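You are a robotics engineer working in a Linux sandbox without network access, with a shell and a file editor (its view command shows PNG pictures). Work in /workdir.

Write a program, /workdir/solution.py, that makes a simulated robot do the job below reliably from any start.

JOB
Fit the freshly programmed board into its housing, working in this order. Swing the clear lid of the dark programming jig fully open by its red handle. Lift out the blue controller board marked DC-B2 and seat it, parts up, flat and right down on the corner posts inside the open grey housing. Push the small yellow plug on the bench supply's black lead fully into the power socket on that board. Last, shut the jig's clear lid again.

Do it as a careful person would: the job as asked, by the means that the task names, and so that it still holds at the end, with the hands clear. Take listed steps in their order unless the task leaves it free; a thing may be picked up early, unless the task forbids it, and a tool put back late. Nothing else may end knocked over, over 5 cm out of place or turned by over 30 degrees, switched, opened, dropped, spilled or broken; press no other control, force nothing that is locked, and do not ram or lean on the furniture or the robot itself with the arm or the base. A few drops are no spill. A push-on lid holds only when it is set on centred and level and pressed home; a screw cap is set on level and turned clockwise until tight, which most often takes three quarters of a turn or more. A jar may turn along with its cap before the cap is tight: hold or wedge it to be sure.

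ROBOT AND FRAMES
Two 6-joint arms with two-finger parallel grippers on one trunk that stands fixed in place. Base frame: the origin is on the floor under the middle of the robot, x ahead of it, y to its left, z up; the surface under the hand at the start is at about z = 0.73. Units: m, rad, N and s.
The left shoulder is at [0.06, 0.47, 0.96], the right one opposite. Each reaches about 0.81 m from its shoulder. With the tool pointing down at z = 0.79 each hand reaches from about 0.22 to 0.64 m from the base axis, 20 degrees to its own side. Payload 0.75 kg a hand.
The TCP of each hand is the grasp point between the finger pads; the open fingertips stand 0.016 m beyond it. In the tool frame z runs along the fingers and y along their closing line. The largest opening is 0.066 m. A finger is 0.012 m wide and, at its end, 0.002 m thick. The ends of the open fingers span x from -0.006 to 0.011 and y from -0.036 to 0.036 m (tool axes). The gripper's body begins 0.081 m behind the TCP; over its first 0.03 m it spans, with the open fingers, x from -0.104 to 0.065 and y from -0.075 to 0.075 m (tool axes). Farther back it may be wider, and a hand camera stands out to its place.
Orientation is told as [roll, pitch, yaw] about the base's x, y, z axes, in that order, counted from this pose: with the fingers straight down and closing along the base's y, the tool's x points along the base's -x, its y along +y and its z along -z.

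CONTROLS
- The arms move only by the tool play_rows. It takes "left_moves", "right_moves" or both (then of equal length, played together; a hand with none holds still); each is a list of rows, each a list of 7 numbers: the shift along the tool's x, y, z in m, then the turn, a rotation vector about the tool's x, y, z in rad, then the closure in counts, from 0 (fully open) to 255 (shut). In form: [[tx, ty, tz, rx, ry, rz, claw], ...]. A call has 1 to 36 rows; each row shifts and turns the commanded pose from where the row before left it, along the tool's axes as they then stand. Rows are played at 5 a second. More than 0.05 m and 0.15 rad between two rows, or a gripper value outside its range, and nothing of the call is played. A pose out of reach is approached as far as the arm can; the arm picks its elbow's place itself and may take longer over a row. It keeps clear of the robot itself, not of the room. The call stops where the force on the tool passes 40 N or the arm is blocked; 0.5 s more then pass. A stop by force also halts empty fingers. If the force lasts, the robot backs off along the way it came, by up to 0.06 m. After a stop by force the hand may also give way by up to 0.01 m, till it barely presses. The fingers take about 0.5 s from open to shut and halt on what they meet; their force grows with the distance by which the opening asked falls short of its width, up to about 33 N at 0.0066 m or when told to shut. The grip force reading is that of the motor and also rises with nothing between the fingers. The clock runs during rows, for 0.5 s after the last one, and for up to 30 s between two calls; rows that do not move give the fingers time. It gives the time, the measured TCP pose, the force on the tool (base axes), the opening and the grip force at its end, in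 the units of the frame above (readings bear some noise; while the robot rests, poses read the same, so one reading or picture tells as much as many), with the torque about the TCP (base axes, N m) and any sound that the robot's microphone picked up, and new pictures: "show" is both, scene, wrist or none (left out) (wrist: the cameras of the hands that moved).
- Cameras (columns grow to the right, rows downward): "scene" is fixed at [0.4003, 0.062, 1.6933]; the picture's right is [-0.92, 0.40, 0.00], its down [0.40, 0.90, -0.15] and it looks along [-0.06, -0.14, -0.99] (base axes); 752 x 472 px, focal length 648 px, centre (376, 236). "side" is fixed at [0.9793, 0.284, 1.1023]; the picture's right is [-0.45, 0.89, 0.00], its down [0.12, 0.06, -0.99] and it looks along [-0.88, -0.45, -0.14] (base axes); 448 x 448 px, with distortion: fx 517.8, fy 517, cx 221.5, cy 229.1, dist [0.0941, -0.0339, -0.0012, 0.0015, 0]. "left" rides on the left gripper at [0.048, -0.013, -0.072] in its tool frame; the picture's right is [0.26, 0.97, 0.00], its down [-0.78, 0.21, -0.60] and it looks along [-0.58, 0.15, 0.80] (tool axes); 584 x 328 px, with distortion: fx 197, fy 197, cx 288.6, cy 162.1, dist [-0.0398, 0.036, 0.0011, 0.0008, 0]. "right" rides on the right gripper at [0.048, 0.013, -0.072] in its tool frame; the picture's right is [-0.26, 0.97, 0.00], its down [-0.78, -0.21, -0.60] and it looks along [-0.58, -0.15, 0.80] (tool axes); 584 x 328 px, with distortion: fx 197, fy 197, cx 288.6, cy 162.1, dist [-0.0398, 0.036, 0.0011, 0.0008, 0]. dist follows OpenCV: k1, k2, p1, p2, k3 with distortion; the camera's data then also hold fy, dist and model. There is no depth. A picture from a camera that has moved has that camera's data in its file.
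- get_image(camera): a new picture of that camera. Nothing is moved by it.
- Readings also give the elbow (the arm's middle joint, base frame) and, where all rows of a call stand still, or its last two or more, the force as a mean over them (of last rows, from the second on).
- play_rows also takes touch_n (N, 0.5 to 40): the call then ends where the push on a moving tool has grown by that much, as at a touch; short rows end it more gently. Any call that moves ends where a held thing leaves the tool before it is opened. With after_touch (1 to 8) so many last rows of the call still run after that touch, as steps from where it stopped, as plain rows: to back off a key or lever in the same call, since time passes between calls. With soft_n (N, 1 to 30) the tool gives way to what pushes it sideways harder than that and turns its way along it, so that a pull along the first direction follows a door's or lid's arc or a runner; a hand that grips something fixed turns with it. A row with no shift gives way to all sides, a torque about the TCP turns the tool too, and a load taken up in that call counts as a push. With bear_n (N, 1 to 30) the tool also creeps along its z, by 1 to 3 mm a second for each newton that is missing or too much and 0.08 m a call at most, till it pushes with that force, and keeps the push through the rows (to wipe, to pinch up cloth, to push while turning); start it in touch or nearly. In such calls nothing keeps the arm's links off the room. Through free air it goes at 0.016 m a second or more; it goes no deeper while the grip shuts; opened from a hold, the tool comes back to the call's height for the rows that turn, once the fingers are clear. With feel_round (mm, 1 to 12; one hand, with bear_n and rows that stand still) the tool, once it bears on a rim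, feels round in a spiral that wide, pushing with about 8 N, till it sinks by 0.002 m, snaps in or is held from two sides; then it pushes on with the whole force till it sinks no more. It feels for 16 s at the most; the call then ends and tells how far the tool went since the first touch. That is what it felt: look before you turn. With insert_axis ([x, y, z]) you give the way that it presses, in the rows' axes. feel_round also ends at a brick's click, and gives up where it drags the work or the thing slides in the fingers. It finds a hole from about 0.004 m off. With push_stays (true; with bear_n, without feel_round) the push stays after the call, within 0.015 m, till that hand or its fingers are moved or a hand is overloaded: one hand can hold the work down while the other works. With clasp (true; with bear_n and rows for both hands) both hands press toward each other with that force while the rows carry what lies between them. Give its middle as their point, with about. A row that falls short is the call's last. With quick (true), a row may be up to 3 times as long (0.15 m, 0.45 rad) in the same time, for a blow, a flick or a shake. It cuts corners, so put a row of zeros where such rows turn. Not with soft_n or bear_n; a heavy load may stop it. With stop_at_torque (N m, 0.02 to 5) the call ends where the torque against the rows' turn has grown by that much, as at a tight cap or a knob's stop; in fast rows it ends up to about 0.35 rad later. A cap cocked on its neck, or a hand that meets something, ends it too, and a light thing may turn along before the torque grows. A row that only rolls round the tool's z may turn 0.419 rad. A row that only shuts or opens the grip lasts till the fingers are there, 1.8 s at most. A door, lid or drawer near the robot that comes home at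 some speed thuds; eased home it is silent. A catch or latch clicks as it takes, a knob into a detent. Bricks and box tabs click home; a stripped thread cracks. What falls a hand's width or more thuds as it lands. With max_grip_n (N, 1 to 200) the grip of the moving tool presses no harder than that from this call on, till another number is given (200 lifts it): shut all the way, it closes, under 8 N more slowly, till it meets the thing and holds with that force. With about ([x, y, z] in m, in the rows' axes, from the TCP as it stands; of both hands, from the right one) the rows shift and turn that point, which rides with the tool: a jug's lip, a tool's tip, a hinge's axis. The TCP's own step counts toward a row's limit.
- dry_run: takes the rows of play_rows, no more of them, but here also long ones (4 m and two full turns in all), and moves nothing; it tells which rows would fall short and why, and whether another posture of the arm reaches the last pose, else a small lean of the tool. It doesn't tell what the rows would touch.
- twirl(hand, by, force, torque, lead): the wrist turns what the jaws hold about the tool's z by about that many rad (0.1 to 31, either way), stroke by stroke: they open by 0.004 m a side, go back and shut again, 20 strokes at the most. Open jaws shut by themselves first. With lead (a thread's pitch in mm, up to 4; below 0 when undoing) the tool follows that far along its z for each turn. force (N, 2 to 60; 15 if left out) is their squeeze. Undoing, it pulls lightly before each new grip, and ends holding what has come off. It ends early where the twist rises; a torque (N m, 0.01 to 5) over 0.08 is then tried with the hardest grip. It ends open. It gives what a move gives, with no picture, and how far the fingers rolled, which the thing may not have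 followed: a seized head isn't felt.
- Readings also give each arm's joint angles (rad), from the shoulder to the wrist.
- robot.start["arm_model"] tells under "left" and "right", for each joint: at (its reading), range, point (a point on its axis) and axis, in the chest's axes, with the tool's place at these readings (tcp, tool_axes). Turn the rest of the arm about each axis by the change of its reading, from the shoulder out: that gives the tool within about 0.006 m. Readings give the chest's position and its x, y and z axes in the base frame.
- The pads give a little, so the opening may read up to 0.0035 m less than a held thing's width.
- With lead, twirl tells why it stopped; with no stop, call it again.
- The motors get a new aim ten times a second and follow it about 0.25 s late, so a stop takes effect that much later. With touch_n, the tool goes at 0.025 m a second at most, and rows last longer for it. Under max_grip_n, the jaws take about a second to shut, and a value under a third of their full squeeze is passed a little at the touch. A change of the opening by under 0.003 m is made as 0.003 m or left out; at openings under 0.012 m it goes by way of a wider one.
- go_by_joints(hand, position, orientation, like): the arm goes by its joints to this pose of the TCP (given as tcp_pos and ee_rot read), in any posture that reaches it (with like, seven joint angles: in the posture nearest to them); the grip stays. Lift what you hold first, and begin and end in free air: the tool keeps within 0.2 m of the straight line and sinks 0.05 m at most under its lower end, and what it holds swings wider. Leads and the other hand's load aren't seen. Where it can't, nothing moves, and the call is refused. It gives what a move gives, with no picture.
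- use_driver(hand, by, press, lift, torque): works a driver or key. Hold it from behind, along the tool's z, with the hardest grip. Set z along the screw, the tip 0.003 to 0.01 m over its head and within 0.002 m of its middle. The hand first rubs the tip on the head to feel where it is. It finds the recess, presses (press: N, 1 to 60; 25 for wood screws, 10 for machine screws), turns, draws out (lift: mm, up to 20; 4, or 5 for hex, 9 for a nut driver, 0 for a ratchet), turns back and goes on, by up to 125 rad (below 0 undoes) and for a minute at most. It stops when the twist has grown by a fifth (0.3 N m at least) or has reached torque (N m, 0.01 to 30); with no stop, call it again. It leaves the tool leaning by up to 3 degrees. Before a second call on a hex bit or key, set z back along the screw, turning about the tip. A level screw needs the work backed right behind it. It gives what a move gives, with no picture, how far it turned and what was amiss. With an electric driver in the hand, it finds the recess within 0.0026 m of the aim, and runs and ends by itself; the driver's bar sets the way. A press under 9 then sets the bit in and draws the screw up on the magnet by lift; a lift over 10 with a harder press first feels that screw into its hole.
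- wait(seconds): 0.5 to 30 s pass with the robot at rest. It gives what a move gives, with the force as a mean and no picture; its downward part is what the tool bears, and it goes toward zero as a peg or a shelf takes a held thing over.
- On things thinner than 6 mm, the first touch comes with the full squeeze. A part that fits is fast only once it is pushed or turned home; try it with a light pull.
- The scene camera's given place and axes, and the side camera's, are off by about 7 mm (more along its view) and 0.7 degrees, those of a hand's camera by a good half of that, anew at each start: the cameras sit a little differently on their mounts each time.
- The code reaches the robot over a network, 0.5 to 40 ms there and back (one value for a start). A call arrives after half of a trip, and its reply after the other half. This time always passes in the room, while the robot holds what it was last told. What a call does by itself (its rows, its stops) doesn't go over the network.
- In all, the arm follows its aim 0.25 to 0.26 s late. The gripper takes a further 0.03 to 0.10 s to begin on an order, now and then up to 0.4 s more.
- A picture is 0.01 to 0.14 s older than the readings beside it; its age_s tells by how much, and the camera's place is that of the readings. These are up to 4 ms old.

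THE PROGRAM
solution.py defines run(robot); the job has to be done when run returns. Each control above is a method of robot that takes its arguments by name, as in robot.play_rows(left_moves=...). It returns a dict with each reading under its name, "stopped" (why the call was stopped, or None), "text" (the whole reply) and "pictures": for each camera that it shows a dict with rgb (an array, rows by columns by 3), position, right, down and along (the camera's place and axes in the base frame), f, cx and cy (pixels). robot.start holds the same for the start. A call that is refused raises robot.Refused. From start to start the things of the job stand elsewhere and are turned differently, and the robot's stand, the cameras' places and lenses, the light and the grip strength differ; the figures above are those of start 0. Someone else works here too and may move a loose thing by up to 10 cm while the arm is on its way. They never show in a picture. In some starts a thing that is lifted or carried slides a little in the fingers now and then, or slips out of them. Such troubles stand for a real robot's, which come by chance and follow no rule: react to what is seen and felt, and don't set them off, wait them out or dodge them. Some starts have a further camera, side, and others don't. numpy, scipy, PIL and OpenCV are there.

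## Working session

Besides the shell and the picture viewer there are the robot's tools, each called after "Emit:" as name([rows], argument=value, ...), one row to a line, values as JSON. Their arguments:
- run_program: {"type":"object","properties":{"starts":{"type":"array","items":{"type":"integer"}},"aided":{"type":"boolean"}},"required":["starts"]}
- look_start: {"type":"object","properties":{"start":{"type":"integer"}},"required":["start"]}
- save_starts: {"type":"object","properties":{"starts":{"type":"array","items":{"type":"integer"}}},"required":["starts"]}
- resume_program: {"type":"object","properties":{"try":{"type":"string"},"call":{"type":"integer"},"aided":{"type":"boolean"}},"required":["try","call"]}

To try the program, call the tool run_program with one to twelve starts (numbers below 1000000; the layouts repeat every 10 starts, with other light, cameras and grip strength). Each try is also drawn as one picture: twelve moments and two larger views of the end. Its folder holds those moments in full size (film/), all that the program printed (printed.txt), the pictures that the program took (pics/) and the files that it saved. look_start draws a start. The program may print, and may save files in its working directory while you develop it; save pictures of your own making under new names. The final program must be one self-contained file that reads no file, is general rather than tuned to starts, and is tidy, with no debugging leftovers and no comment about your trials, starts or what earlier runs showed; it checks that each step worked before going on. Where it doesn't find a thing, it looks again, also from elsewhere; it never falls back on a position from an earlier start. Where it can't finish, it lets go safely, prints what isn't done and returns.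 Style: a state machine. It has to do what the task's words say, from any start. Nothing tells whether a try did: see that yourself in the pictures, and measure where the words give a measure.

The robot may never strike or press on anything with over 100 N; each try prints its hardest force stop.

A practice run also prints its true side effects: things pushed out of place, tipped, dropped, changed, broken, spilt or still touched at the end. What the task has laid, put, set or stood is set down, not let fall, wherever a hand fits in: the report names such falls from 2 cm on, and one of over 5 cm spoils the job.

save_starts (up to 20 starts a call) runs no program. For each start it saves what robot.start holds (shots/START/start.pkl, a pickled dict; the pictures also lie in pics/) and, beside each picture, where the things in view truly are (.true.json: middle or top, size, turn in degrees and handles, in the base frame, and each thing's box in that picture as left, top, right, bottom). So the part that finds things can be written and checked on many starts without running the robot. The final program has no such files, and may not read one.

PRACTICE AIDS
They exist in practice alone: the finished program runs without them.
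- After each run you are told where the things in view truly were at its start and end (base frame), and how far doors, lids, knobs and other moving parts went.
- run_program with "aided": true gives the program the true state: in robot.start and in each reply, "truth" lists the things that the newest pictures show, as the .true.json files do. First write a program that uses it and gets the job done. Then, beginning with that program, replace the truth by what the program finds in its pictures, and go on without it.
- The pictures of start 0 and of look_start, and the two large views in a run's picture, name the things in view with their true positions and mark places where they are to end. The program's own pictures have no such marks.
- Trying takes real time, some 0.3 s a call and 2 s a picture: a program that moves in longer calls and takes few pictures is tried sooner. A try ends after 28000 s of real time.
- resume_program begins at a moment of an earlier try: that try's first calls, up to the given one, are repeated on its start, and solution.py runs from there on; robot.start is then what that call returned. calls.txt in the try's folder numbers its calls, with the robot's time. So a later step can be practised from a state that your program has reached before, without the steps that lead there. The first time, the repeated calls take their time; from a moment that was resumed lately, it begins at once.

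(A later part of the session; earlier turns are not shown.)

```bash
cd /workdir && cat src/50_job.py
```

```text
# ---------------------------------------------------------------- the bench

class Bench:
    """What is known of the things, and the looks and moves that all steps share."""

    # How far a thing may seem off its expected pose: shifts and turns along its own axes.
    AFAR = [0.02, 0.02, 0.008, 0.012, 0.012, 0.1]
    ROUGH = [0.02, 0.02, 0.02, 0.07, 0.07, 0.07]
    FINE = [0.01, 0.01, 0.004, 0.02, 0.02, 0.04]

    def __init__(self, robot):
        self.robot = robot
        left, right = self.hands = Hand(robot, "left"), Hand(robot, "right")
        left.other, right.other = right, left
        self.jig = self.housing = self.board = self.plug = None
        self.lid, self.repeats, self.random = 0.0, 0, np.random.default_rng(0)
        self.shapes = {"shut jig": jig_shape(True), "jig": jig_shape(False), "handle": HandleShape(),
                       "loaded jig": jig_shape(False).add(board_shape(), NEST), "plug": PlugShape(),
                       "empty housing": housing_shape(True), "housing": housing_shape(False),
                       "board": board_shape(), "seated board": seated_shape()}

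    def crowding(self, T, points, margin=0.006):
        """How deep these points of the tool come into the bench, the jig or the housing."""
        points = carry(T, points)
        depth = TABLE + margin - points[:, 2].min()
        lid = None if self.jig is None else lid_pose(self.jig, self.lid)
        for frame, boxes in ((self.jig, JIG_SOLIDS), (lid, LID_SOLIDS), (self.housing, WALLS)):
            if frame is not None:
                local, (low, high) = carry(inverse(frame), points)[:, None], np.moveaxis(boxes, 2, 0)
                depth = max(depth, np.minimum(local - low, high - local).min(2).max() + margin)
        return max(depth, 0.0)

    def awkwardness(self, hand, poses, opening=0.026):
        points = np.vstack([GRIPPER_CLOUD, finger_cloud([opening])])
        return hand.chain.strain(poses) + 600 * max(self.crowding(T, points) for T in poses)

    def closeness(self, poses):
        """Grows as the gripper's body passes near to the jig or its open lid."""
        return 100 * max(self.crowding(T, GRIPPER_CLOUD, 0.03) for T in poses)

    def easiest(self, choices, trouble):
        """The best of (dislike, choice) pairs, with each one's trouble added; a repeated step varies its choice."""
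        best, least = None, 60.0
        choices = [(dislike + self.random.uniform(0, self.repeats), choice) for dislike, choice in choices]
        for dislike, choice in sorted(choices, key=lambda pair: pair[0]):
            if dislike < least and (total := dislike + trouble(*choice)) < least:
                best, least = choice, total
        return best

    def travel(self, hand, T):
        """Goes to a pose, straight if that way is free, else over the things."""
        points = np.vstack([GRIPPER_CLOUD, finger_cloud([hand.opening])])
        allowed = max(self.crowding(end, points, 0.025) for end in (hand.pose, T))
        for height in TABLE + np.array([0, 0.16, 0.24, 0.33]):
            path = hand.line([[*end[:2, 3], max(height, end[2, 3])] for end in (hand.pose, T)] + [T], 0.03)
            if max(self.crowding(step, points, 0.025) for step in path) <= allowed + 0.001:
                break
        return hand.follow(path)

    def park(self, *hands):
        for hand in hands:
            side = np.sign(hand.chain.shoulder[1])
            rest = tool([0.31, 0.36 * side, TABLE + 0.34], -25 * side, 0)
            for _ in range(3):
                if np.linalg.norm(hand.place - rest[:3, 3]) > 0.04:
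                    self.travel(hand, rest)
            hand.grip(hand.WIDEST)

    def withdraw(self, hand, opening=0.026):
        """Lets go and draws the fingers back along themselves."""
        hand.relax()
        hand.grip(opening)
        back = unit(0.3 * UP - hand.pose[:3, 2])
        hand.follow([shifted(hand.pose, way * back) for way in (0.006, 0.014, 0.024, 0.036, 0.05, 0.07)])

    def overviews(self):
        """Pictures of the bench: the scene camera's first, then those of the empty hands from several places."""
        empty = [hand for hand in self.hands if not hand.holds]
        self.park(*empty)
        yield View(self.robot.get_image(camera="scene")["pictures"]["scene"])
        for hand in empty:
            side = np.sign(hand.chain.shoulder[1])
            for x, y, heading in ((0.27, 0.28, 0), (0.42, 0.25, -10), (0.27, 0.08, 0), (0.42, 0.08, -30)):
                self.travel(hand, tool([x, y * side, TABLE + 0.34], heading * side, 10))
                yield hand.view()
            self.park(hand)

    def look_for(self, name, last, turns, least):
        """Looks over the bench for a thing that stands on it. Returns the view and the pose seen."""
        guess = level([0.45, 0, TABLE], 0) if last is None else last
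        for view in self.overviews():
            spread = self.AFAR if view.pose[2, 3] > TABLE + 0.6 else self.ROUGH
            seen = find(view, self.shapes[name], guess, 0.35, turns, spread, least)
            if seen is not None:
                return view, seen
        return None, None

    def find_jig(self):
        """Finds the jig and the angle of its lid."""
        if self.jig is None:
            view, seen = self.look_for("shut jig", None, np.arange(0, 360, 7.5), 0.44)
        else:
            view, seen = self.look_for("jig", self.jig, np.arange(-45, 46, 7.5), 0.45)
        if seen is None:
            return False
        self.jig = level([*seen[:2, 3], TABLE], yaw_of(seen))
        angles = np.arange(0, LID_OPEN + 6.0)
        best, redness = reddest(view, np.array([carry(lid_pose(seen, a), HANDLE + ARCH) for a in angles]))
        self.lid = 0.0 if angles[best] < 25 else min(angles[best], LID_OPEN)
        return redness > 0.15

    def find_housing(self, name):
        _, seen = self.look_for(name, self.housing, np.arange(0, 180, 7.5), 0.6)
        if seen is not None:
            like = yaw_of(self.jig if self.housing is None else self.housing)
            self.housing = level([*seen[:2, 3], TABLE], like + wrap(2 * (yaw_of(seen) - like)) / 2)
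        return seen is not None

    def sight(self, hand, view, name, known, spread, reach=0.05, least=0.55):
        """Finds a level thing from near by and corrects the hand's pose by it."""
        seen = find(view, self.shapes[name], known, reach, (-14, -7, 0, 7, 14), spread, least)
        return None if seen is None else hand.agree(view, seen, known)


# ---------------------------------------------------------------- the job

class Job(Bench):
    """The state machine: each state is a method that returns the name of the next."""

    STEPS = ["open the jig's lid", "seat the board in the housing", "plug the supply lead in", "shut the jig's lid"]
    MOST_VISITS = 8
    HOLD_DOWN = 8.0

    def __init__(self, robot):
        super().__init__(robot)
        self.done, self.visits = 0, Counter()
        self.hand = self.held = self.taken = self.pinched = self.plugged = self.pressed = None
        self.not_plugs, self.overview, self.lead, self.around = [], None, None, None

    def run(self, state="start"):
        while state:
            self.repeats = max(self.visits[state] - 1, 0)
            self.visits[state] += 1
            if self.visits[state] > self.MOST_VISITS:
                state = "give_up"
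            try:
                state = getattr(self, state)()
            except self.robot.Refused:
                state = None if state == "give_up" else "give_up"

    def start(self):
        for hand in self.hands:
            hand.calibrate(self.robot.start["pictures"][hand.name])
        return "survey"

    def survey(self):
        return "open_lid" if self.find_jig() and self.find_housing("empty housing") else "survey"

    # The lid

    def handle_grip(self, angle, side, lean):
        """The fingers lean along the handle's bar and partly turn with the lid.

        They lean more as the lid goes back: the friction of an arm that stretches far reads as a hard push.
        """
        place = carry(lid_pose(self.jig, angle), HANDLE - 0.016 * side * EX)
        heading = yaw_of(self.jig) / DEG + 90 * (1 - side)
        return tool(place, heading, lean + 0.33 * max(angle - 47, 0), 0.6 * side * angle)

    def sight_handle(self, hand, reach):
        view, known = hand.view(), offset(lid_pose(self.jig, self.lid), HANDLE)
        steps = np.linspace(-reach, reach, 25)
        shifts = grid(steps, steps, [0]) @ view.pose[:3, :3].T
        best, _ = reddest(view, carry(known, ARCH) + shifts[:, None])
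        seen, match = track([view], self.shapes["handle"], shifted(known, shifts[best]),
                            [0.01, 0.01, 0.01, 0.02, 0.02, 0.04], (12, 8, 6, 4, 3, 2))
        if match < 0.45:
            return False
        jig = offset(hand.agree(view, seen, known), -HANDLE) @ inverse(lid_pose(np.eye(4), self.lid))
        self.jig = level([*jig[:2, 3], TABLE], yaw_of(jig))
        return True

    def choose_handle_grip(self):
        """The hand, the end of the bar that it comes from and its lean, or None."""
        return self.easiest(
            [(0.04 * abs(lean - 52), (hand, side, lean))
             for hand in self.hands for side in (1, -1) for lean in range(16, 59, 3)],
            lambda hand, *grip: hand.chain.strain([self.handle_grip(a, *grip) for a in (0, 20, 47, LID_OPEN)], 0.525))

    def grip_handle(self, hand, *grip):
        def back(away):
            T = self.handle_grip(self.lid, *grip)
            return shifted(T, away * unit(lid_pose(self.jig, self.lid)[:3, 2] - 2 * T[:3, 2]))

        self.travel(hand, back(0.1))
        hand.grip(0.034)
        for reach, away in ((0.05, 0.05), (0.025, 0.025), (0.012, 0.0)):
            if not self.sight_handle(hand, reach):
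                return False
            hand.settle(back(away), 0.002 + 0.05 * away, 3)
        hand.grip(0)
        return hand.holds

    def hold_jig_down(self, hand, side):
        """The jig stands loose and its catch can lift it: shut fingers reach under the lid and press on its top.

        The hand has its camera on top, so that it sees the jig in the posture in which it goes in.
        """
        def touch(heading, lean, height, away=0.0):
            T = self.jig @ tool([0.025 * side, 0.065, JIG_TOP + height], heading, -lean)
            return offset(T, (0.001, 0, -0.015 - away))

        choice = self.easiest(
            [(0.1 * abs(lean - 57) + 0.02 * abs(turned - 25), (90 - side * turned, lean))
             for turned in range(-40, 41, 5) for lean in (51, 54, 57, 60)],
            lambda *choice: self.awkwardness(hand, [touch(*choice, 0.005), touch(*choice, 0.07, 0.06)], 0))
        if choice is None:
            return True
        for height, away, spread in ((0.07, 0.06, self.ROUGH), (0.012, 0.045, self.FINE)):
            self.travel(hand, touch(*choice, height, away))
            jig = self.sight(hand, hand.view(), "shut jig" if self.lid == 0 else "jig", self.jig, spread, least=0.45)
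            if jig is None:
                return False
            self.jig = jig
            hand.grip(0)
        if not hand.settle(touch(*choice, 0.007, 0.006), 0.002):
            self.withdraw(hand, 0)
            return False
        hand.move(touch(*choice, -0.004), 0.003, force=-1.0 * UP)
        self.pressed = hand.pose
        hand.press(self.pressed, self.HOLD_DOWN)
        return True

    def swing_lid(self, end, hand, side, lean):
        """Leads the handle along its arc, in short steps from wherever it has got to."""
        def bearing():
            _, y, z = carry(inverse(self.jig), hand.place) - HINGE
            return np.arctan2(z, y) / DEG

        def turned(angle):
            motion = swing(carry(self.jig, HINGE), self.jig[:3, 0] * angle * DEG)
            return pose(self.handle_grip(self.lid + angle, side, lean)[:3, :3], carry(motion, hand.place))

        zero, way, start = bearing() - self.lid, np.sign(end - LID_OPEN / 2), hand.pose
        for force in np.arange(4, 21, 1.5):
            if way > 0 and self.lid < 4.5 and hand.holds:
                hand.follow([start], force * UP, fine=True)
                self.lid = bearing() - zero
        for _ in range(16):
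            step = np.clip(way * (end - self.lid), 3, 16)
            along = unit(turned(way * (step + 1))[:3, 3] - turned(way * step)[:3, 3])
            unstopped = hand.follow([turned(way * a) for a in np.linspace(0, step, 2 + int(step / 2.1))[1:]], along)
            if not unstopped:
                lean = min(lean + 3, 58)
                if self.pressed is not None:
                    hand.other.press(self.pressed, self.HOLD_DOWN)
            before, self.lid = self.lid, bearing() - zero
            stalled = unstopped and way * (self.lid - before) < 1 and abs(end - self.lid) < 10
            if stalled or way * (self.lid - end) > 6 or not hand.holds:
                break

    def open_lid(self):
        choice = self.choose_handle_grip()
        if choice is None:
            return "give_up"
        hand, side, _ = choice
        if not self.hold_jig_down(hand.other, side):
            return "check_open"
        if self.grip_handle(*choice):
            self.swing_lid(LID_OPEN, *choice)
        self.withdraw(hand, 0.034)
        self.withdraw(hand.other, 0)
        self.pressed = None
        return "check_open"

    def check_open(self):
        if not self.find_jig():
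            return "check_open"
        if self.lid < LID_OPEN - 4:
            return "open_lid"
        self.done = max(self.done, 1)
        self.board = shifted(self.jig, UP * NEST)
        return "take_board" if self.find_housing("empty housing") else "give_up"

    def shut_lid(self):
        if not self.find_jig():
            return "shut_lid"
        choice = self.choose_handle_grip()
        if choice is None:
            return "give_up"
        hand = choice[0]
        hand.heard = ""
        if self.grip_handle(*choice):
            self.swing_lid(0, *choice)
        lowered, down = hand.holds and self.lid < 10, hand.pose
        for force in (4, 8, 12, 16, 20):
            if lowered and "click" not in hand.heard:
                hand.press(down, force)
        self.withdraw(hand, 0.034)
        return "check_shut" if lowered else "shut_lid"

    def check_shut(self):
        if not self.find_jig():
            return "check_shut"
        if self.lid > 0:
            return "shut_lid"
        self.done = 4
        return "finish"

    # The board

    @staticmethod
    def socket_grip(board, heading, lean):
        """The board is wider than the gripper opens, so it is taken by its socket."""
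        sin, cos = np.sin(lean * DEG), np.cos(lean * DEG)
        back = (0.0035 * cos - 0.0125 * sin) * turn(UP * heading * DEG)[:, 0]
        return board @ tool(SOCKET * [1, 1, 0] + back + UP * (0.016 * cos + 0.008 * sin + 0.0015), heading, lean)

    def seat(self, turned=False):
        return self.housing @ level(UP * SEAT, np.pi * turned)
< truncated lines 321-411 >
...H
        high = max(board[2, 3], TABLE + SEAT + 0.05)
        for T in (board, self.lookout(view, 0.07)):
            if hand.holds:
                hand.move(shifted(T, UP * (high - T[2, 3])) @ inverse(self.held))
        for height in (0.07, 0.045, 0.028, 0.011, 0.008):
            if hand.holds:
                board = self.lookout(view, height) if height > 0.03 else shifted(self.seat(), UP * height)
                hand.settle(board @ inverse(self.held), 0.0005 + 0.05 * height)
            if not hand.holds:
                return "seat_board"
            if not self.watch_board(view := hand.view()):
                return "put_board_back"
            seen = self.sight(hand, view, "empty housing", self.housing, spread, 0.01 + 0.6 * height,
                              0.6 if height > 0.02 else 0.45)
            if seen is None:
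                return "refind_housing"
            self.housing, spread = seen, self.FINE
        hand.settle(shifted(self.seat(), UP * 0.008) @ inverse(self.held), 0.0008)
        hand.move(shifted(self.seat(), -UP * 0.002) @ inverse(self.held), 0.003, force=-0.5 * UP)
        self.withdraw(hand, 0.025)
        return "check_board" if self.plugged is None else "check_plug"

    def refind_housing(self):
        """Holds the board over the place that it came from, where it hides the housing least."""
        hand, above = self.hand, shifted(self.taken, UP * 0.03)
        hand.move(shifted(hand.pose, UP * max(0.03, above[2, 3] - hand.place[2])))
        hand.move(pose(above[:3, :3], [*above[:2, 3], hand.place[2]]))
        return "seat_board" if not hand.holds or self.find_housing("empty housing") else "put_board_back"

    def put_back(self):
        """Sets what the hand holds down where it was taken from."""
        hand = self.hand
        if hand is not None and hand.holds:
            high = max(self.taken[2, 3] + 0.03, hand.place[2] + 0.03)
            for T in (hand.pose, self.taken):
                hand.move(shifted(T, UP * (high - T[2, 3])))
            hand.settle(shifted(self.taken, UP * 0.012), 0.002)
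            hand.move(self.taken, 0.004, force=-0.5 * UP)
        if hand is not None:
            self.withdraw(hand)

    def put_board_back(self):
        self.put_back()
        return "find_board"

    def look_down(self, hand, heading):
        """A picture of the housing from above."""
        self.travel(hand, offset(tool(carry(self.housing, UP * 0.115), heading, 18), (0.035, 0, 0)))
        hand.grip(hand.WIDEST)
        return hand.view()

    def inspect_board(self, hand, view):
        """Finds housing and board in one picture. Returns how far the board's corners are off their seat."""
        housing = self.sight(hand, view, "housing", self.housing, self.ROUGH)
        if housing is None:
            return None
        self.housing = housing
        board = find(view, self.shapes["seated board"], self.seat(), 0.03, (-10, 0, 10),
                     [0.01, 0.01, 0.006, 0.08, 0.08, 0.1], 0.5)
        if board is None:
            return None
        self.board = board
        return carry(inverse(self.seat()) @ board, BOARD_CORNERS) - BOARD_CORNERS

    @staticmethod
    def sits_home(offs):
        off = np.mean(offs, 0)
        return off[:, 2].max() < 0.003 and abs(off[:, :2]).max() < 0.004

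    def check_board(self):
        hand = self.hand
        offs = [self.inspect_board(hand, self.look_down(hand, hand.heading + turned)) for turned in (0, 25)]
        offs = [off for off in offs if off is not None]
        if not offs:
            return "find_board"
        if not self.sits_home(offs):
            return "take_board"
        self.done = max(self.done, 2)
        return "find_plug"

    # The plug

    @staticmethod
    def plug_grip(plug, heading, lean):
        return offset(plug @ tool(np.zeros(3), heading, lean), (-0.002, 0, -0.008))

    def radial(self, hand, place):
        x, y = (place - hand.chain.shoulder)[:2]
        return np.arctan2(y, x) / DEG

    def find_plug(self):
        def possible(spot):
            x, y, _ = carry(inverse(self.jig), spot)
            return (max(abs(x), abs(y)) > 0.112 and np.linalg.norm(spot - self.housing[:3, 3]) < 0.45
                    and all(np.linalg.norm(spot - other) > 0.02 for other in self.not_plugs))

        for view in self.overviews():
            spots = [spot for spot in yellow_spots(view, TABLE + 0.018) if possible(spot)]
            if spots:
                spot = min(spots, key=lambda spot: np.linalg.norm(spot - self.housing[:3, 3]))
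                self.plug, self.overview = resting_plugs(spot)[0], (view, spot)
                return "study_plug"
        self.not_plugs = []
        return "find_plug"

    def fit_plug(self, view, guesses):
        standing, lying = [0.02, 0.02, 0.002, 0.03, 0.03, 0.001], [0.002, 0.02, 0.02, 0.3, 0.1, 0.001]
        return max((track([view], self.shapes["plug"], T, standing if stands(T) else lying, (10, 6, 4, 3, 2))
                    for T in guesses), key=lambda fit: fit[1])

    def sight_plug(self, hand, view, reach, least):
        """Finds the plug from near by, standing or lying; a clear sight of it also corrects the hand's height."""
        spots = [spot for spot in yellow_spots(view, self.plug[2, 3]) if np.linalg.norm(spot - self.plug[:3, 3]) < reach]
        seen, match = self.fit_plug(view, [self.plug] + [pose(self.plug[:3, :3], spot) for spot in spots])
        if spots and not (stands(seen) and match > 0.8):
            others = [pose(T[:3, :3], view.meet(view.pixels(spot), T[2, 3])) for spot in spots for T in resting_plugs(spot)]
            if (other := self.fit_plug(view, others))[1] > match + 0.05 + 0.1 * stands(seen):
                seen, match = other
        if match < least:
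            return False
        rest = resting_plugs(seen[:3, 3])[0 if stands(seen) else 1]
        rise = 0.4 * (match > 0.8) * (rest[2, 3] - seen[2, 3])
        hand.shift, view.pose = hand.shift + UP * rise, shifted(view.pose, UP * rise)
        self.plug = pose((rest if stands(seen) else seen)[:3, :3], view.meet(view.pixels(seen[:3, 3] + UP * rise), rest[2, 3]))
        return True

    def study_plug(self):
        """Looks at the plug from two sides for the run of its lead and for what else stands near."""
        overview, spot = self.overview
        hand = self.hand = min(self.hands, key=lambda hand: np.linalg.norm(spot - hand.chain.shoulder))
        self.park(hand.other)
        radial, looks = self.radial(hand, spot), []
        self.sight(hand, self.look_down(hand, radial), "housing", self.housing, self.ROUGH)
        for away, turned, reach in ((0.11, 30, 0.13), (0.08, -35, 0.04)):
            hovers = [offset(tool(self.plug[:3, 3], radial + turned, lean), (0, 0, -away)) for lean in range(10, 46, 7)]
            self.travel(hand, min(hovers, key=lambda T: self.awkwardness(hand, [T], hand.WIDEST) + self.closeness([T])))
            if self.sight_plug(hand, view := hand.view(), reach, 0.5):
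                looks.append(darkness(view, self.plug[:3, 3]))
        if not looks:
            self.not_plugs.append(spot)
            return "find_plug"
        if np.linalg.norm(self.plug[:3, 3] - spot) < 0.035:
            looks.append(darkness(overview, overview.meet(overview.pixels(spot), self.plug[2, 3] - 0.002)))
        floor = TABLE - self.plug[2, 3]
        self.lead = trace_line(looks, self.plug[:3, :3] @ TAIL, self.plug[:3, 2], floor - 0.002)
        around = grid(*[np.arange(-0.06, 0.06, 0.003)] * 2, floor + np.arange(0.009, 0.045, 0.003))
        self.around = around[np.min([look(around) for look in looks], 0) > 0.3]
        return "take_plug" if stands(self.plug) else "stand_plug"

    def take_plug(self):
        def dislike(heading, lean, opening):
            """A finger that brushes the lead on its way in pulls the plug over."""
            grip = inverse(self.plug_grip(np.eye(4), heading, lean))
            lead, around = carry(grip, self.lead), carry(grip, self.around)
            return ((max(0.009 - finger_gap(lead, opening).min(), 0) / 0.0025) ** 2
                    + 100 * max(-finger_gap(lead, 0.013).min(), 0) + 0.03 * np.sum(finger_gap(around, opening) < 0.002)
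                    + 0.002 * (lean - 14) ** 2 + 0.004 * abs(heading) + 30 * (opening - 0.026))

        def trouble(heading, lean, opening):
            poses = [offset(self.plug_grip(self.plug, heading, lean), (0, 0, -away)) for away in (0, 0.075)]
            return self.awkwardness(hand, poses, opening) + self.closeness(poses)

        hand = self.hand
        choices = grid(self.radial(hand, self.plug[:3, 3]) + np.arange(-120, 121, 5), range(6, 37, 6), (0.026, 0.034, 0.044))
        choice = self.easiest([(dislike(*choice), tuple(choice)) for choice in choices], trouble)
        if choice is None:
            return "give_up"
        heading, lean, opening = choice
        hand.grip(opening)
        self.travel(hand, offset(self.plug_grip(self.plug, heading, lean), (0, 0, -0.075)))
        for away in (0.075, 0.045, 0.022, 0.0):
            hand.settle(offset(self.plug_grip(self.plug, heading, lean), (0, 0, -away)), 0.001 + 0.05 * away)
            if not (self.sight_plug(hand, hand.view(), 0.04 + away, 0.3) and stands(self.plug)):
                self.withdraw(hand, opening)
                return "find_plug"
        self.taken = hand.pose
        self.held = offset(inverse(hand.pose) @ self.plug @ level(np.zeros(3), heading * DEG), DRAWN_IN)
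        self.held[1, 3] = 0
        self.pinched = self.held
        hand.grip(0)
        if hand.holds:
            hand.move(shifted(hand.pose, UP * 0.055), 0.01)
        return "aim_plug"

    def stand_plug(self):
        return "give_up"

    def watch_plug(self, spread):
        """Sees where the socket is, and how the plug has slid or tipped in the fingers."""
        hand = self.hand
        view, expected = hand.view(), hand.pose @ self.held
        free = view.free.copy()
        view.cover(carry(expected, self.shapes["plug"].skin))
        seen = self.sight(hand, view, "seated board", self.seat(), spread, least=0.5)
        if seen is None:
            return False
        self.housing, view.free = shifted(seen, -UP * SEAT), free
        seen, match = track([view], self.shapes["plug"], hand.pose @ self.held,
                            [0.002, 0.001, 0.0005, 0.03, 0.06, 0.001], (12, 8, 6, 4, 3, 2), hand.pose @ self.pinched)
        if match > 0.3:
            self.held = inverse(hand.pose) @ seen
        return True

    def over_socket(self, height, heading):
        return level(carry(self.seat(), SOCKET) - FOOT + UP * height, heading * DEG) @ inverse(self.held)

    def aim_plug(self):
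        def trouble(heading):
            ends = [self.over_socket(height, heading) for height in (0.035, 0)]
            return self.awkwardness(hand, ends) + self.closeness(ends) + 2 * self.closeness(hand.line(ends[:1], 0.02))

        hand = self.hand
        if not hand.holds:
            self.withdraw(hand)
            return "find_plug"
        choice = self.easiest([(0.006 * abs(heading - hand.heading) + 0.004 * abs(heading), (heading,))
                               for heading in range(-130, 131, 10)], trouble)
        if choice is None:
            return "give_up"
        for height in (0.035, 0.015, 0.008):
            hand.settle(self.over_socket(height, *choice), 0.0006 + 0.08 * height)
            if not hand.holds:
                return "aim_plug"
            if not self.watch_plug(self.ROUGH if height > 0.03 else self.FINE):
                return "refind_socket"
        if not hand.settle(self.over_socket(0.006, *choice), 0.0007):
            return "aim_plug"
        hand.heard = ""
        hand.move(self.over_socket(-0.005, *choice), 0.002, force=-0.5 * UP)
        return "feel_socket"

    def feel_socket(self):
        """The camera tells the line on which the plug's foot lies; the height of the touch tells where on it."""
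        hand = self.hand
        foot, socket = carry(hand.pose @ self.held, FOOT), carry(self.seat(), SOCKET)
        sight = foot - carry(hand.pose, hand.mount[:3, 3])
        slide = sight / sight[2] * np.clip(socket[2] + TOUCH_GAP - foot[2], -0.004, 0.004)
        self.held = self.pinched = shifted(self.held, slide @ hand.pose[:3, :3])
        if "snap" in hand.heard or np.linalg.norm((foot + slide - socket)[:2]) < 0.003 + 0.0005 * self.repeats:
            return "push_plug"
        hand.move(shifted(hand.pose, UP * 0.02), 0.005)
        return "aim_plug"

    def refind_socket(self):
        hand, above = self.hand, shifted(self.taken, UP * 0.06)
        hand.move(shifted(hand.pose, UP * max(0, above[2, 3] - hand.place[2])))
        hand.move(above)
        return "aim_plug" if not hand.holds or self.find_housing("housing") else "give_up"

    def push_plug(self):
        """Pushes harder and harder till the plug snaps in, steering against any drift of the loose housing."""
        hand, touch, steer = self.hand, self.hand.pose, np.zeros(3)
        outward = unit((hand.place - hand.chain.shoulder) * [1, 1, 0])
        for force in np.arange(4, min(14 + 4 * self.visits["push_plug"], 27), 2.0):
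            if "snap" in hand.heard or not hand.holds or np.linalg.norm(hand.place - touch[:3, 3]) > 0.007:
                break
            steer -= 500 * (hand.place - touch[:3, 3]) * [1, 1, 0]
            if not hand.follow([shifted(touch, -0.001 * UP)] * 2, force * (0.1 * outward - UP) + steer):
                break
        hand.relax()
        if "snap" in hand.heard:
            self.plugged = inverse(self.seat()) @ touch
            self.withdraw(hand, 0.026)
            return "check_plug"
        hand.move(shifted(hand.pose, UP * 0.02), 0.005)
        return "aim_plug"

    def check_plug(self):
        """The plug has to stand in the socket, and the board still has to lie right down."""
        hand, offs, gaps = self.hand, [], []
        for turned in (0, 30):
            view = self.look_down(hand, self.radial(hand, self.housing[:3, 3]) - turned)
            if (off := self.inspect_board(hand, view)) is not None:
                home = offset(self.board, SOCKET - FOOT)
                seen, match = track([view], self.shapes["plug"], home, [0.004, 0.004, 0.002, 0.1, 0.1, 0.001])
                offs.append(off)
                gaps.append(np.linalg.norm(seen[:3, 3] - home[:3, 3]) if match > 0.4 else 1.0)
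        if not offs:
            return "check_plug" if self.find_housing("housing") else "give_up"
        if min(gaps) > 0.005:
            self.plugged = None
            return "find_plug"
        if not self.sits_home(offs):
            return "take_board"
        self.done = 3
        return "shut_lid"

    # The end

    def give_up(self):
        print("Not done:", "; ".join(self.STEPS[self.done:]))
        self.put_back()
        return "finish"

    def finish(self):
        self.park(*self.hands)
        return None


def run(robot):
    Job(robot).run()
```

```bash
cd /workdir && sed -n 300,420p src/50_job.py
```

```text
        return "check_shut" if lowered else "shut_lid"

    def check_shut(self):
        if not self.find_jig():
            return "check_shut"
        if self.lid > 0:
            return "shut_lid"
        self.done = 4
        return "finish"

    # The board

    @staticmethod
    def socket_grip(board, heading, lean):
        """The board is wider than the gripper opens, so it is taken by its socket."""
        sin, cos = np.sin(lean * DEG), np.cos(lean * DEG)
        back = (0.0035 * cos - 0.0125 * sin) * turn(UP * heading * DEG)[:, 0]
        return board @ tool(SOCKET * [1, 1, 0] + back + UP * (0.016 * cos + 0.008 * sin + 0.0015), heading, lean)

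    def seat(self, turned=False):
        return self.housing @ level(UP * SEAT, np.pi * turned)

    def find_board(self):
        """Looks for a board that is not where it was expected."""
        if not self.find_jig():
            return "find_board"
        for view in self.overviews():
            for height in (0.002, RIM, NEST - 0.008):
                guess = level([*self.housing[:2, 3], TABLE + height], yaw_of(self.housing))
                seen = find(view, self.shapes["board"], guess, 0.3, np.arange(0, 360, 10),
                            [0.02, 0.02, 0.02, 0.2, 0.2, 0.2], 0.6)
                if seen is not None:
                    self.board = seen
                    self.find_housing("housing")
                    return "take_board"
        return "give_up"

    def take_board(self):
        def trouble(hand, heading, lean, turned):
            ends = [self.socket_grip(T, heading, lean) for T in (self.board, self.seat(turned))]
            return self.awkwardness(hand, ends + [shifted(ends[1], UP * 0.11)])

        if self.plugged is not None:
            self.travel(self.hand, offset(self.board @ self.plugged, (0, 0, -0.09)))
            return self.grip_board(self.hand, self.plugged)
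        choice = self.easiest(
            [(0.04 * abs(lean - 27) + 0.5 * (heading != -90) + 0.5 * turned, (hand, heading, lean, turned))
             for hand in self.hands for heading in (-90, 0, 90, 180) for lean in range(3, 46, 6) for turned in (0, 1)],
            trouble)
        if choice is None:
            return "give_up"
        hand, heading, lean, turned = choice
        self.housing = self.seat(turned) @ level(-UP * SEAT, 0)
        self.park(hand.other)
        self.travel(hand, shifted(offset(self.socket_grip(self.board, heading, lean / 2), (0.03, 0, 0)), UP * 0.08))
        if np.linalg.norm(self.board[:3, 3] - carry(self.jig, UP * NEST)) < 0.02:
            if (jig := self.sight(hand, hand.view(), "loaded jig", self.jig, self.ROUGH)) is not None:
                self.jig, self.board = jig, shifted(jig, UP * NEST)
        return self.grip_board(hand, self.socket_grip(np.eye(4), heading, lean))

    def grip_board(self, hand, grip):
        """Closes in on a grip, which is given in the board's frame, and lifts the board."""
        spread = [0.02, 0.02, 0.02, 0.15, 0.15, 0.1]
        for height in (0.035, 0.014, 0.0, 0.0):
            name = "seated board" if self.in_housing(self.board) else "board"
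            seen = find(hand.view(), self.shapes[name], self.board, 0.015 + height, (-10, 0, 10), spread, 0.5)
            if seen is None:
                self.withdraw(hand)
                return "find_board"
            self.board, spread = seen, self.FINE
            hand.grip(0.025)
            hand.settle(shifted(self.board @ grip, UP * height), 0.0012 + 0.06 * height)
        self.hand, self.taken, self.held = hand, hand.pose, inverse(hand.pose) @ self.board
        hand.grip(0)
        if hand.holds:
            hand.move(shifted(hand.pose, UP * 0.03), 0.006)
        return "seat_board"

    def in_housing(self, board):
        return (abs(carry(inverse(self.seat()), board[:3, 3])) < 0.018).all()

    def watch_board(self, view):
        """Sees how the board sits in the fingers now, and marks what it hides."""
        expected = self.hand.pose @ self.held
        shape = self.shapes["seated board" if self.in_housing(expected) else "board"]
        for spread, reaches in (([0.001] * 3 + [0.03] * 3, (6, 4, 3, 2)),
                                ([0.005] * 3 + [0.2] * 3, (30, 20, 14, 10, 6, 4, 3, 2))):
            seen, match = track([view], shape, expected, spread, reaches)
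            if match > 0.55:
                self.held = inverse(self.hand.pose) @ seen
                view.cover(carry(seen, BOARD_CORNERS))
                return True
        return False

    def lookout(self, view, height):
        """The board's pose at a height over its seat that lets the camera see most of the housing."""
        def merit(board):
            T = board @ inverse(self.held)
            seen = self.shapes["empty housing"].visible(view, inverse(T @ self.hand.mount) @ self.housing)
            return len(seen) - 5000 * self.crowding(board, BOARD_CORNERS) - 10 * self.awkwardness(self.hand, [T])

        steps = np.array([-1, 0, 1]) * (height - 0.028) * 0.9
        return max((offset(self.seat(), step) for step in grid(steps, steps, [height])), key=merit)

    def seat_board(self):
        hand = self.hand
        if not hand.holds:
            self.withdraw(hand)
            return "find_board"
        if not self.watch_board(view := hand.view()):
            return "put_board_back"
        board, spread = hand.pose @ self.held, self.ROUGH
        high = max(board[2, 3], TABLE + SEAT + 0.05)
        for T in (board, self.lookout(view, 0.07)):
            if hand.holds:
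                hand.move(shifted(T, UP * (high - T[2, 3])) @ inverse(self.held))
        for height in (0.07, 0.045, 0.028, 0.011, 0.008):
            if hand.holds:
                board = self.lookout(view, height) if height > 0.03 else shifted(self.seat(), UP * height)
                hand.settle(board @ inverse(self.held), 0.0005 + 0.05 * height)
            if not hand.holds:
```

```bash
cd /workdir && cat src/40_arm.py src/10_geometry.py
```

```text
# ---------------------------------------------------------------- the arms

class Chain:
    """The kinematics of one arm."""

    def __init__(self, start, name):
        model = start["arm_model"][name]
        chest = pose(square(np.array(start["chest axes"]).T), start["chest position"])
        self.used = [0, 1, 3, 4, 5, 6]
        self.zero = np.array(model["at"])[self.used]
        self.limits = np.array(model["range"])[self.used]
        self.points = carry(chest, np.array(model["point"])[self.used])
        self.axes = unit(np.array(model["axis"])[self.used]) @ chest[:3, :3].T
        self.tip = chest @ pose(square(np.array(model["tool_axes"]).T), model["tcp"])
        self.shoulder = self.points[1]

    def forward(self, q):
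        """The tool's pose and its Jacobian."""
        T, points, axes = np.eye(4), [], []
        for point, axis, R in zip(self.points, self.axes, turn(self.axes * (q - self.zero)[:, None])):
            points.append(carry(T, point))
            axes.append(T[:3, :3] @ axis)
            T = T @ pose(R, point - R @ point)
        T = T @ self.tip
        return T, np.vstack([np.cross(axes, T[:3, 3] - np.array(points)).T, np.array(axes).T])

    def solve(self, T, q):
        """Joint angles near q for a pose, and by how much they miss it."""
        scale = np.array([1, 1, 1, 0.2, 0.2, 0.2])
        for _ in range(60):
            now, J = self.forward(q)
            miss = scale * np.r_[T[:3, 3] - now[:3, 3], turn_vector(T[:3, :3] @ now[:3, :3].T)]
            if np.linalg.norm(miss) < 3e-5:
                break
            J = J * scale[:, None]
            step = np.linalg.solve(J.T @ J + 2e-5 * np.eye(6), J.T @ miss)
            q = q + step * min(1, 0.3 / max(abs(step).max(), 1e-9))
            q[:3] = np.clip(q[:3], *self.limits[:3].T)
        return q, np.linalg.norm(miss)

    def posture(self, T):
        """The same for the one posture in which the wrist is bent the way that it is at the start."""
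        q, miss = self.solve(T, self.zero)
        if wrap(q[4]) < 0:
            q = np.r_[q[:3], q[3] + np.pi, -q[4], q[5] + np.pi]
        return wrap(q), miss

    def strain(self, poses, reach=0.56):
        """0 for poses that the arm holds at ease; it grows near the ends of its reach and ranges."""
        worst = 0.0
        for T in poses:
            q, miss = self.posture(T)
            stretch = np.linalg.norm(T[:3, 3] - 0.2 * T[:3, 2] - self.shoulder)
            room = np.minimum(q - self.limits[:, 0], self.limits[:, 1] - q).min()
            worst = max(worst, 1000 * miss + max(0, (stretch - reach) / 0.02) ** 2
                        + max(0, (0.25 - room) / 0.1) ** 2 + max(0, (0.5 - q[4]) / 0.15) ** 2)
        return worst


class Hand:
    """One arm with its gripper and camera.

    Poses are true ones: what the camera has shown of the readings' error is allowed for. The
    joints are soft and stick, so each is led by its friction band and by the load it is to bear.
    """

    # Small rolls make the robot solve for its joints anew, which it skips for a pose that is nearly met.
    NUDGES = (0.03, -0.03, 0.03, -0.03, 0.014, -0.014, 0.014, 0)
    STIFFNESS = np.array([50.0, 130.0, 230.0, 10.4, 37.0, 10.4])
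    WIDEST = 0.066

    def __init__(self, robot, name):
        self.robot, self.name, self.reply, self.other = robot, name, robot.start, None
        self.chain = Chain(robot.start, name)
        self.command, self.claw = self.read, 0
        self.friction = np.array([[0, -9, 2, 0, -3, 0], [2, 20, 4.5, 0.5, 1, 0.5]], float).T * 1e-3
        self.doubt = np.array([np.diag([0.005, 0.0005 + 0.1 * band]) ** 2 for band in self.friction[:, 1]])
        self.twist, self.shift, self.heard = np.eye(3), np.zeros(3), ""
        self.mount, self.mount_match = None, 0.0

    @property
    def read(self):
        R = Rotation.from_euler("xyz", self.reply[self.name + "_ee_rot"]).as_matrix()
        return pose(R @ np.diag([-1.0, 1.0, -1.0]), self.reply[self.name + "_tcp_pos"])

    @property
    def pose(self):
        return pose(self.twist @ self.read[:3, :3], self.read[:3, 3] + self.shift)

    @property
    def place(self):
        return self.pose[:3, 3]

    @property
    def heading(self):
        return np.arctan2(-self.pose[0, 1], self.pose[1, 1]) / DEG

    @property
    def joints(self):
        return self.chain.solve(self.read, np.array(self.reply[self.name + "_joint angles"])[self.chain.used])[0]

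    @property
    def opening(self):
        return self.reply[self.name + "_width"]

    @property
    def holds(self):
        return self.claw == 255 and self.opening > 0.004

    def as_read(self, T):
        return pose(self.twist.T @ T[:3, :3], T[:3, 3] - self.shift)

    def near(self, T, within):
        miss = inverse(self.pose) @ T
        return np.linalg.norm(miss[:3, 3]) < within and np.linalg.norm(turn_vector(miss[:3, :3])) < 12 * within

    def call(self, control, **arguments):
        """After a stop, the commanded poses of both hands are the measured ones."""
        reply = control(**arguments)
        self.heard += str(reply.get("heard", ""))
        for hand in (self, self.other):
            hand.reply = reply
            if reply["stopped"]:
                hand.command = hand.read

    def play(self, commands):
        """Sends these commanded poses as rows. Returns False if the call was stopped."""
        path = [self.command]
        for T in commands:
            path += between(path[-1], T, 0.048, 0.145)
        for first in range(1, len(path), 36):
            steps = [inverse(A) @ B for A, B in zip(path[first - 1:], path[first:first + 36])]
            rows = [[*map(float, D[:3, 3]), *map(float, turn_vector(D[:3, :3])), self.claw] for D in steps]
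            self.call(self.robot.play_rows, **{self.name + "_moves": rows})
            if self.reply["stopped"]:
                return False
            if "out of reach" in self.reply["text"]:
                self.command_where_it_stands()
                return False
            self.command = path[first + len(rows) - 1]
        return True

    def command_where_it_stands(self):
        """Makes the commanded pose a known one again after a row has fallen short."""
        self.command = self.read
        with suppress(self.robot.Refused):
            self.call(self.robot.go_by_joints, hand=self.name, position=self.reply[self.name + "_tcp_pos"],
                      orientation=self.reply[self.name + "_ee_rot"], like=self.reply[self.name + "_joint angles"])

    def follow(self, poses, force=None, fine=False):
        """Goes through the poses: in free air, or against something with a force."""
        q = first = self.joints
        rest, way = q.copy(), np.zeros(6)
        aim = self.chain.solve(self.command, q)[0]
        sag, band = self.friction.T
        aims = []
        for T in poses:
            q = self.chain.solve(self.as_read(T), q)[0]
            load = 0 if force is None else self.chain.forward(q)[1][:3].T @ force / self.STIFFNESS
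            moves = (abs(q - rest) > 0.0004) | (force is not None)
            way = np.where(moves, np.clip((q - rest + load) / 0.0004, -1, 1), way)
            if not aims:
                aims.append(np.where(moves, rest + sag + load + 0.8 * way * band, aim))
            aim = np.where(moves, q + sag + load + way * band, aim)
            rest = np.where(moves, q, rest)
            aims.append(aim)
        aims += [aim + [0, 0, 0, 0, 0, roll] for roll in (self.NUDGES if fine else [0])]
        done = self.play([self.chain.forward(c)[0] for c in aims + [aim]])
        if done and force is None:
            self.learn(aim - self.joints, way, abs(self.joints - first).max(), 0.0012 if fine else 0.005)
        return done

    def learn(self, lags, ways, travel, noise):
        """A Kalman step on each joint's sag and friction band, from how far it stayed behind its aim."""
        for friction, doubt, lag, way in zip(self.friction, self.doubt, lags, ways):
            doubt[0, 0] += (0.0005 + 0.01 * travel) ** 2
            if way:
                h = np.array([1, way])
                gain = doubt @ h / (h @ doubt @ h + (noise + 0.005 * travel) ** 2)
                friction += gain * np.clip(lag - h @ friction, -0.015, 0.015)
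                doubt -= np.outer(gain, h @ doubt)
        self.friction = np.clip(self.friction, [-0.04, 0], [0.04, 0.03])

    def line(self, places, step):
        """Poses from here through these places to a last pose.

        The tool turns as if the joints turned evenly, so the wrist never has to straighten.
        """
        corners = np.array([self.place, *places[:-1], places[-1][:3, 3]])
        first, last = self.joints, self.chain.posture(self.as_read(places[-1]))[0]
        along = np.r_[0, np.cumsum(np.linalg.norm(np.diff(corners, axis=0), axis=1) + 1e-9)]
        count = int(max(along[-1] / step, abs(last - first).max() / 0.12)) + 1
        return [pose(self.twist @ self.chain.forward(first + share * (last - first))[0][:3, :3],
                     [np.interp(share * along[-1], along, axis) for axis in corners.T])
                for share in np.arange(1, count + 1) / count]

    def move(self, T, step=0.02, **options):
        return self.follow(self.line([T], step), **options)

    def settle(self, T, within, tries=4):
        """Moves until the hand is that near to the pose. Returns False if it stays well off."""
        for _ in range(tries):
            if not self.near(T, within):
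                self.move(T, 0.015, fine=True)
        return self.near(T, within + 0.004)

    def press(self, T, force):
        return self.follow([T] * 2, -force * UP)

    def relax(self):
        """Takes the load off the joints where the hand stands."""
        self.play([self.chain.forward(self.joints + self.friction[:, 0])[0]] * 2)

    def grip(self, opening):
        claw = int(round(255 * (1 - opening / self.WIDEST)))
        if claw != self.claw:
            self.claw = claw
            self.play([self.command] * 5)

    def calibrate(self, picture):
        """Finds the camera's place on the hand from where it sees the fingertips."""
        view = View(picture)
        given = inverse(self.read) @ view.pose
        view.pose = np.eye(4)
        for reach in (20, 30, 12):
            M, match = track([view], finger_shape(self.opening), inverse(given), [0.005] * 3 + [0.004] * 3,
                             (reach, 14, 10, 6, 4, 3, 2))
            if self.mount is None or match > self.mount_match:
                self.mount, self.mount_match = inverse(M), match

    def view(self):
        picture = self.robot.get_image(camera=self.name)["pictures"][self.name]
        if self.mount_match < 0.8 and self.opening > 0.06:
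            self.calibrate(picture)
        view = View(picture)
        view.pose = self.pose @ self.mount
        for hull in finger_hulls(self.opening):
            view.cover(carry(self.pose, hull))
        return view

    def agree(self, view, seen, known):
        """Corrects the hand's pose, and with it the view's, by a thing whose pose is known.

        What is too much for an error of the hand is the thing's own move: returns its pose.
        """
        R = square(known[:3, :3] @ seen[:3, :3].T)
        if abs(yaw_of(R @ self.twist)) > 8 * DEG:
            R = turn(-UP * yaw_of(R)) @ R
        place = self.place + R @ (seen[:3, 3] - self.place)
        error = known[:3, 3] - place
        if np.linalg.norm((self.shift + error)[:2]) > 0.03:
            error[:2] = 0
        self.twist, self.shift = R @ self.twist, self.shift + error
        view.pose = self.pose @ self.mount
        return pose(R @ seen[:3, :3], place + error)


"""Moves the programmed board from its jig into its housing, plugs the supply lead in and shuts the jig."""
from collections import Counter
from contextlib import suppress

import cv2
import numpy as np
from scipy import ndimage
from scipy.spatial.transform import Rotation

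DEG = np.pi / 180
EX, EY, UP = np.eye(3)
TABLE = 0.73


# ---------------------------------------------------------------- geometry

def unit(v):
    v = np.asarray(v, float)
    return v / np.maximum(np.linalg.norm(v, axis=-1, keepdims=True), 1e-12)


def turn(vector):
    return Rotation.from_rotvec(vector).as_matrix()


def turn_vector(matrix):
    return Rotation.from_matrix(matrix).as_rotvec()


def square(matrix):
    """The nearest true rotation."""
    return Rotation.from_matrix(matrix).as_matrix()


def pose(rotation, place):
    T = np.eye(4)
    T[:3, :3], T[:3, 3] = rotation, place
    return T


def inverse(T):
    return np.linalg.inv(T)


def carry(T, points):
    return np.asarray(points, float) @ T[:3, :3].T + T[:3, 3]


def shifted(T, offset):
    return pose(T[:3, :3], T[:3, 3] + offset)


def offset(T, step):
    """The pose moved along its own axes."""
    return pose(T[:3, :3], carry(T, step))


def swing(point, vector):
    """The motion that turns by a rotation vector about a point."""
    R = turn(vector)
    return pose(R, point - R @ np.asarray(point, float))


def level(place, yaw):
    return pose(turn(UP * yaw), place)


def yaw_of(T):
    return np.arctan2(T[1, 0], T[0, 0])


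def wrap(angle):
    return (angle + np.pi) % (2 * np.pi) - np.pi


def tool(place, heading, lean, roll=0.0):
    """Tool pose whose fingers lean from straight down toward a heading (degrees)."""
    R = turn(UP * heading * DEG) @ turn(EX * roll * DEG) @ turn(-EY * lean * DEG)
    return pose(R @ np.diag([-1.0, 1.0, -1.0]), place)


def between(A, B, step, angle):
    """Evenly spaced poses from A (left out) to B."""
    w, d = turn_vector(A[:3, :3].T @ B[:3, :3]), B[:3, 3] - A[:3, 3]
    n = max(1, int(np.ceil(max(np.linalg.norm(d) / step, np.linalg.norm(w) / angle))))
    return [pose(A[:3, :3] @ turn(w * k / n), A[:3, 3] + d * k / n) for k in range(1, n + 1)]


def grid(*axes):
    return np.stack(np.meshgrid(*axes, indexing="ij"), -1).reshape(-1, len(axes))
```

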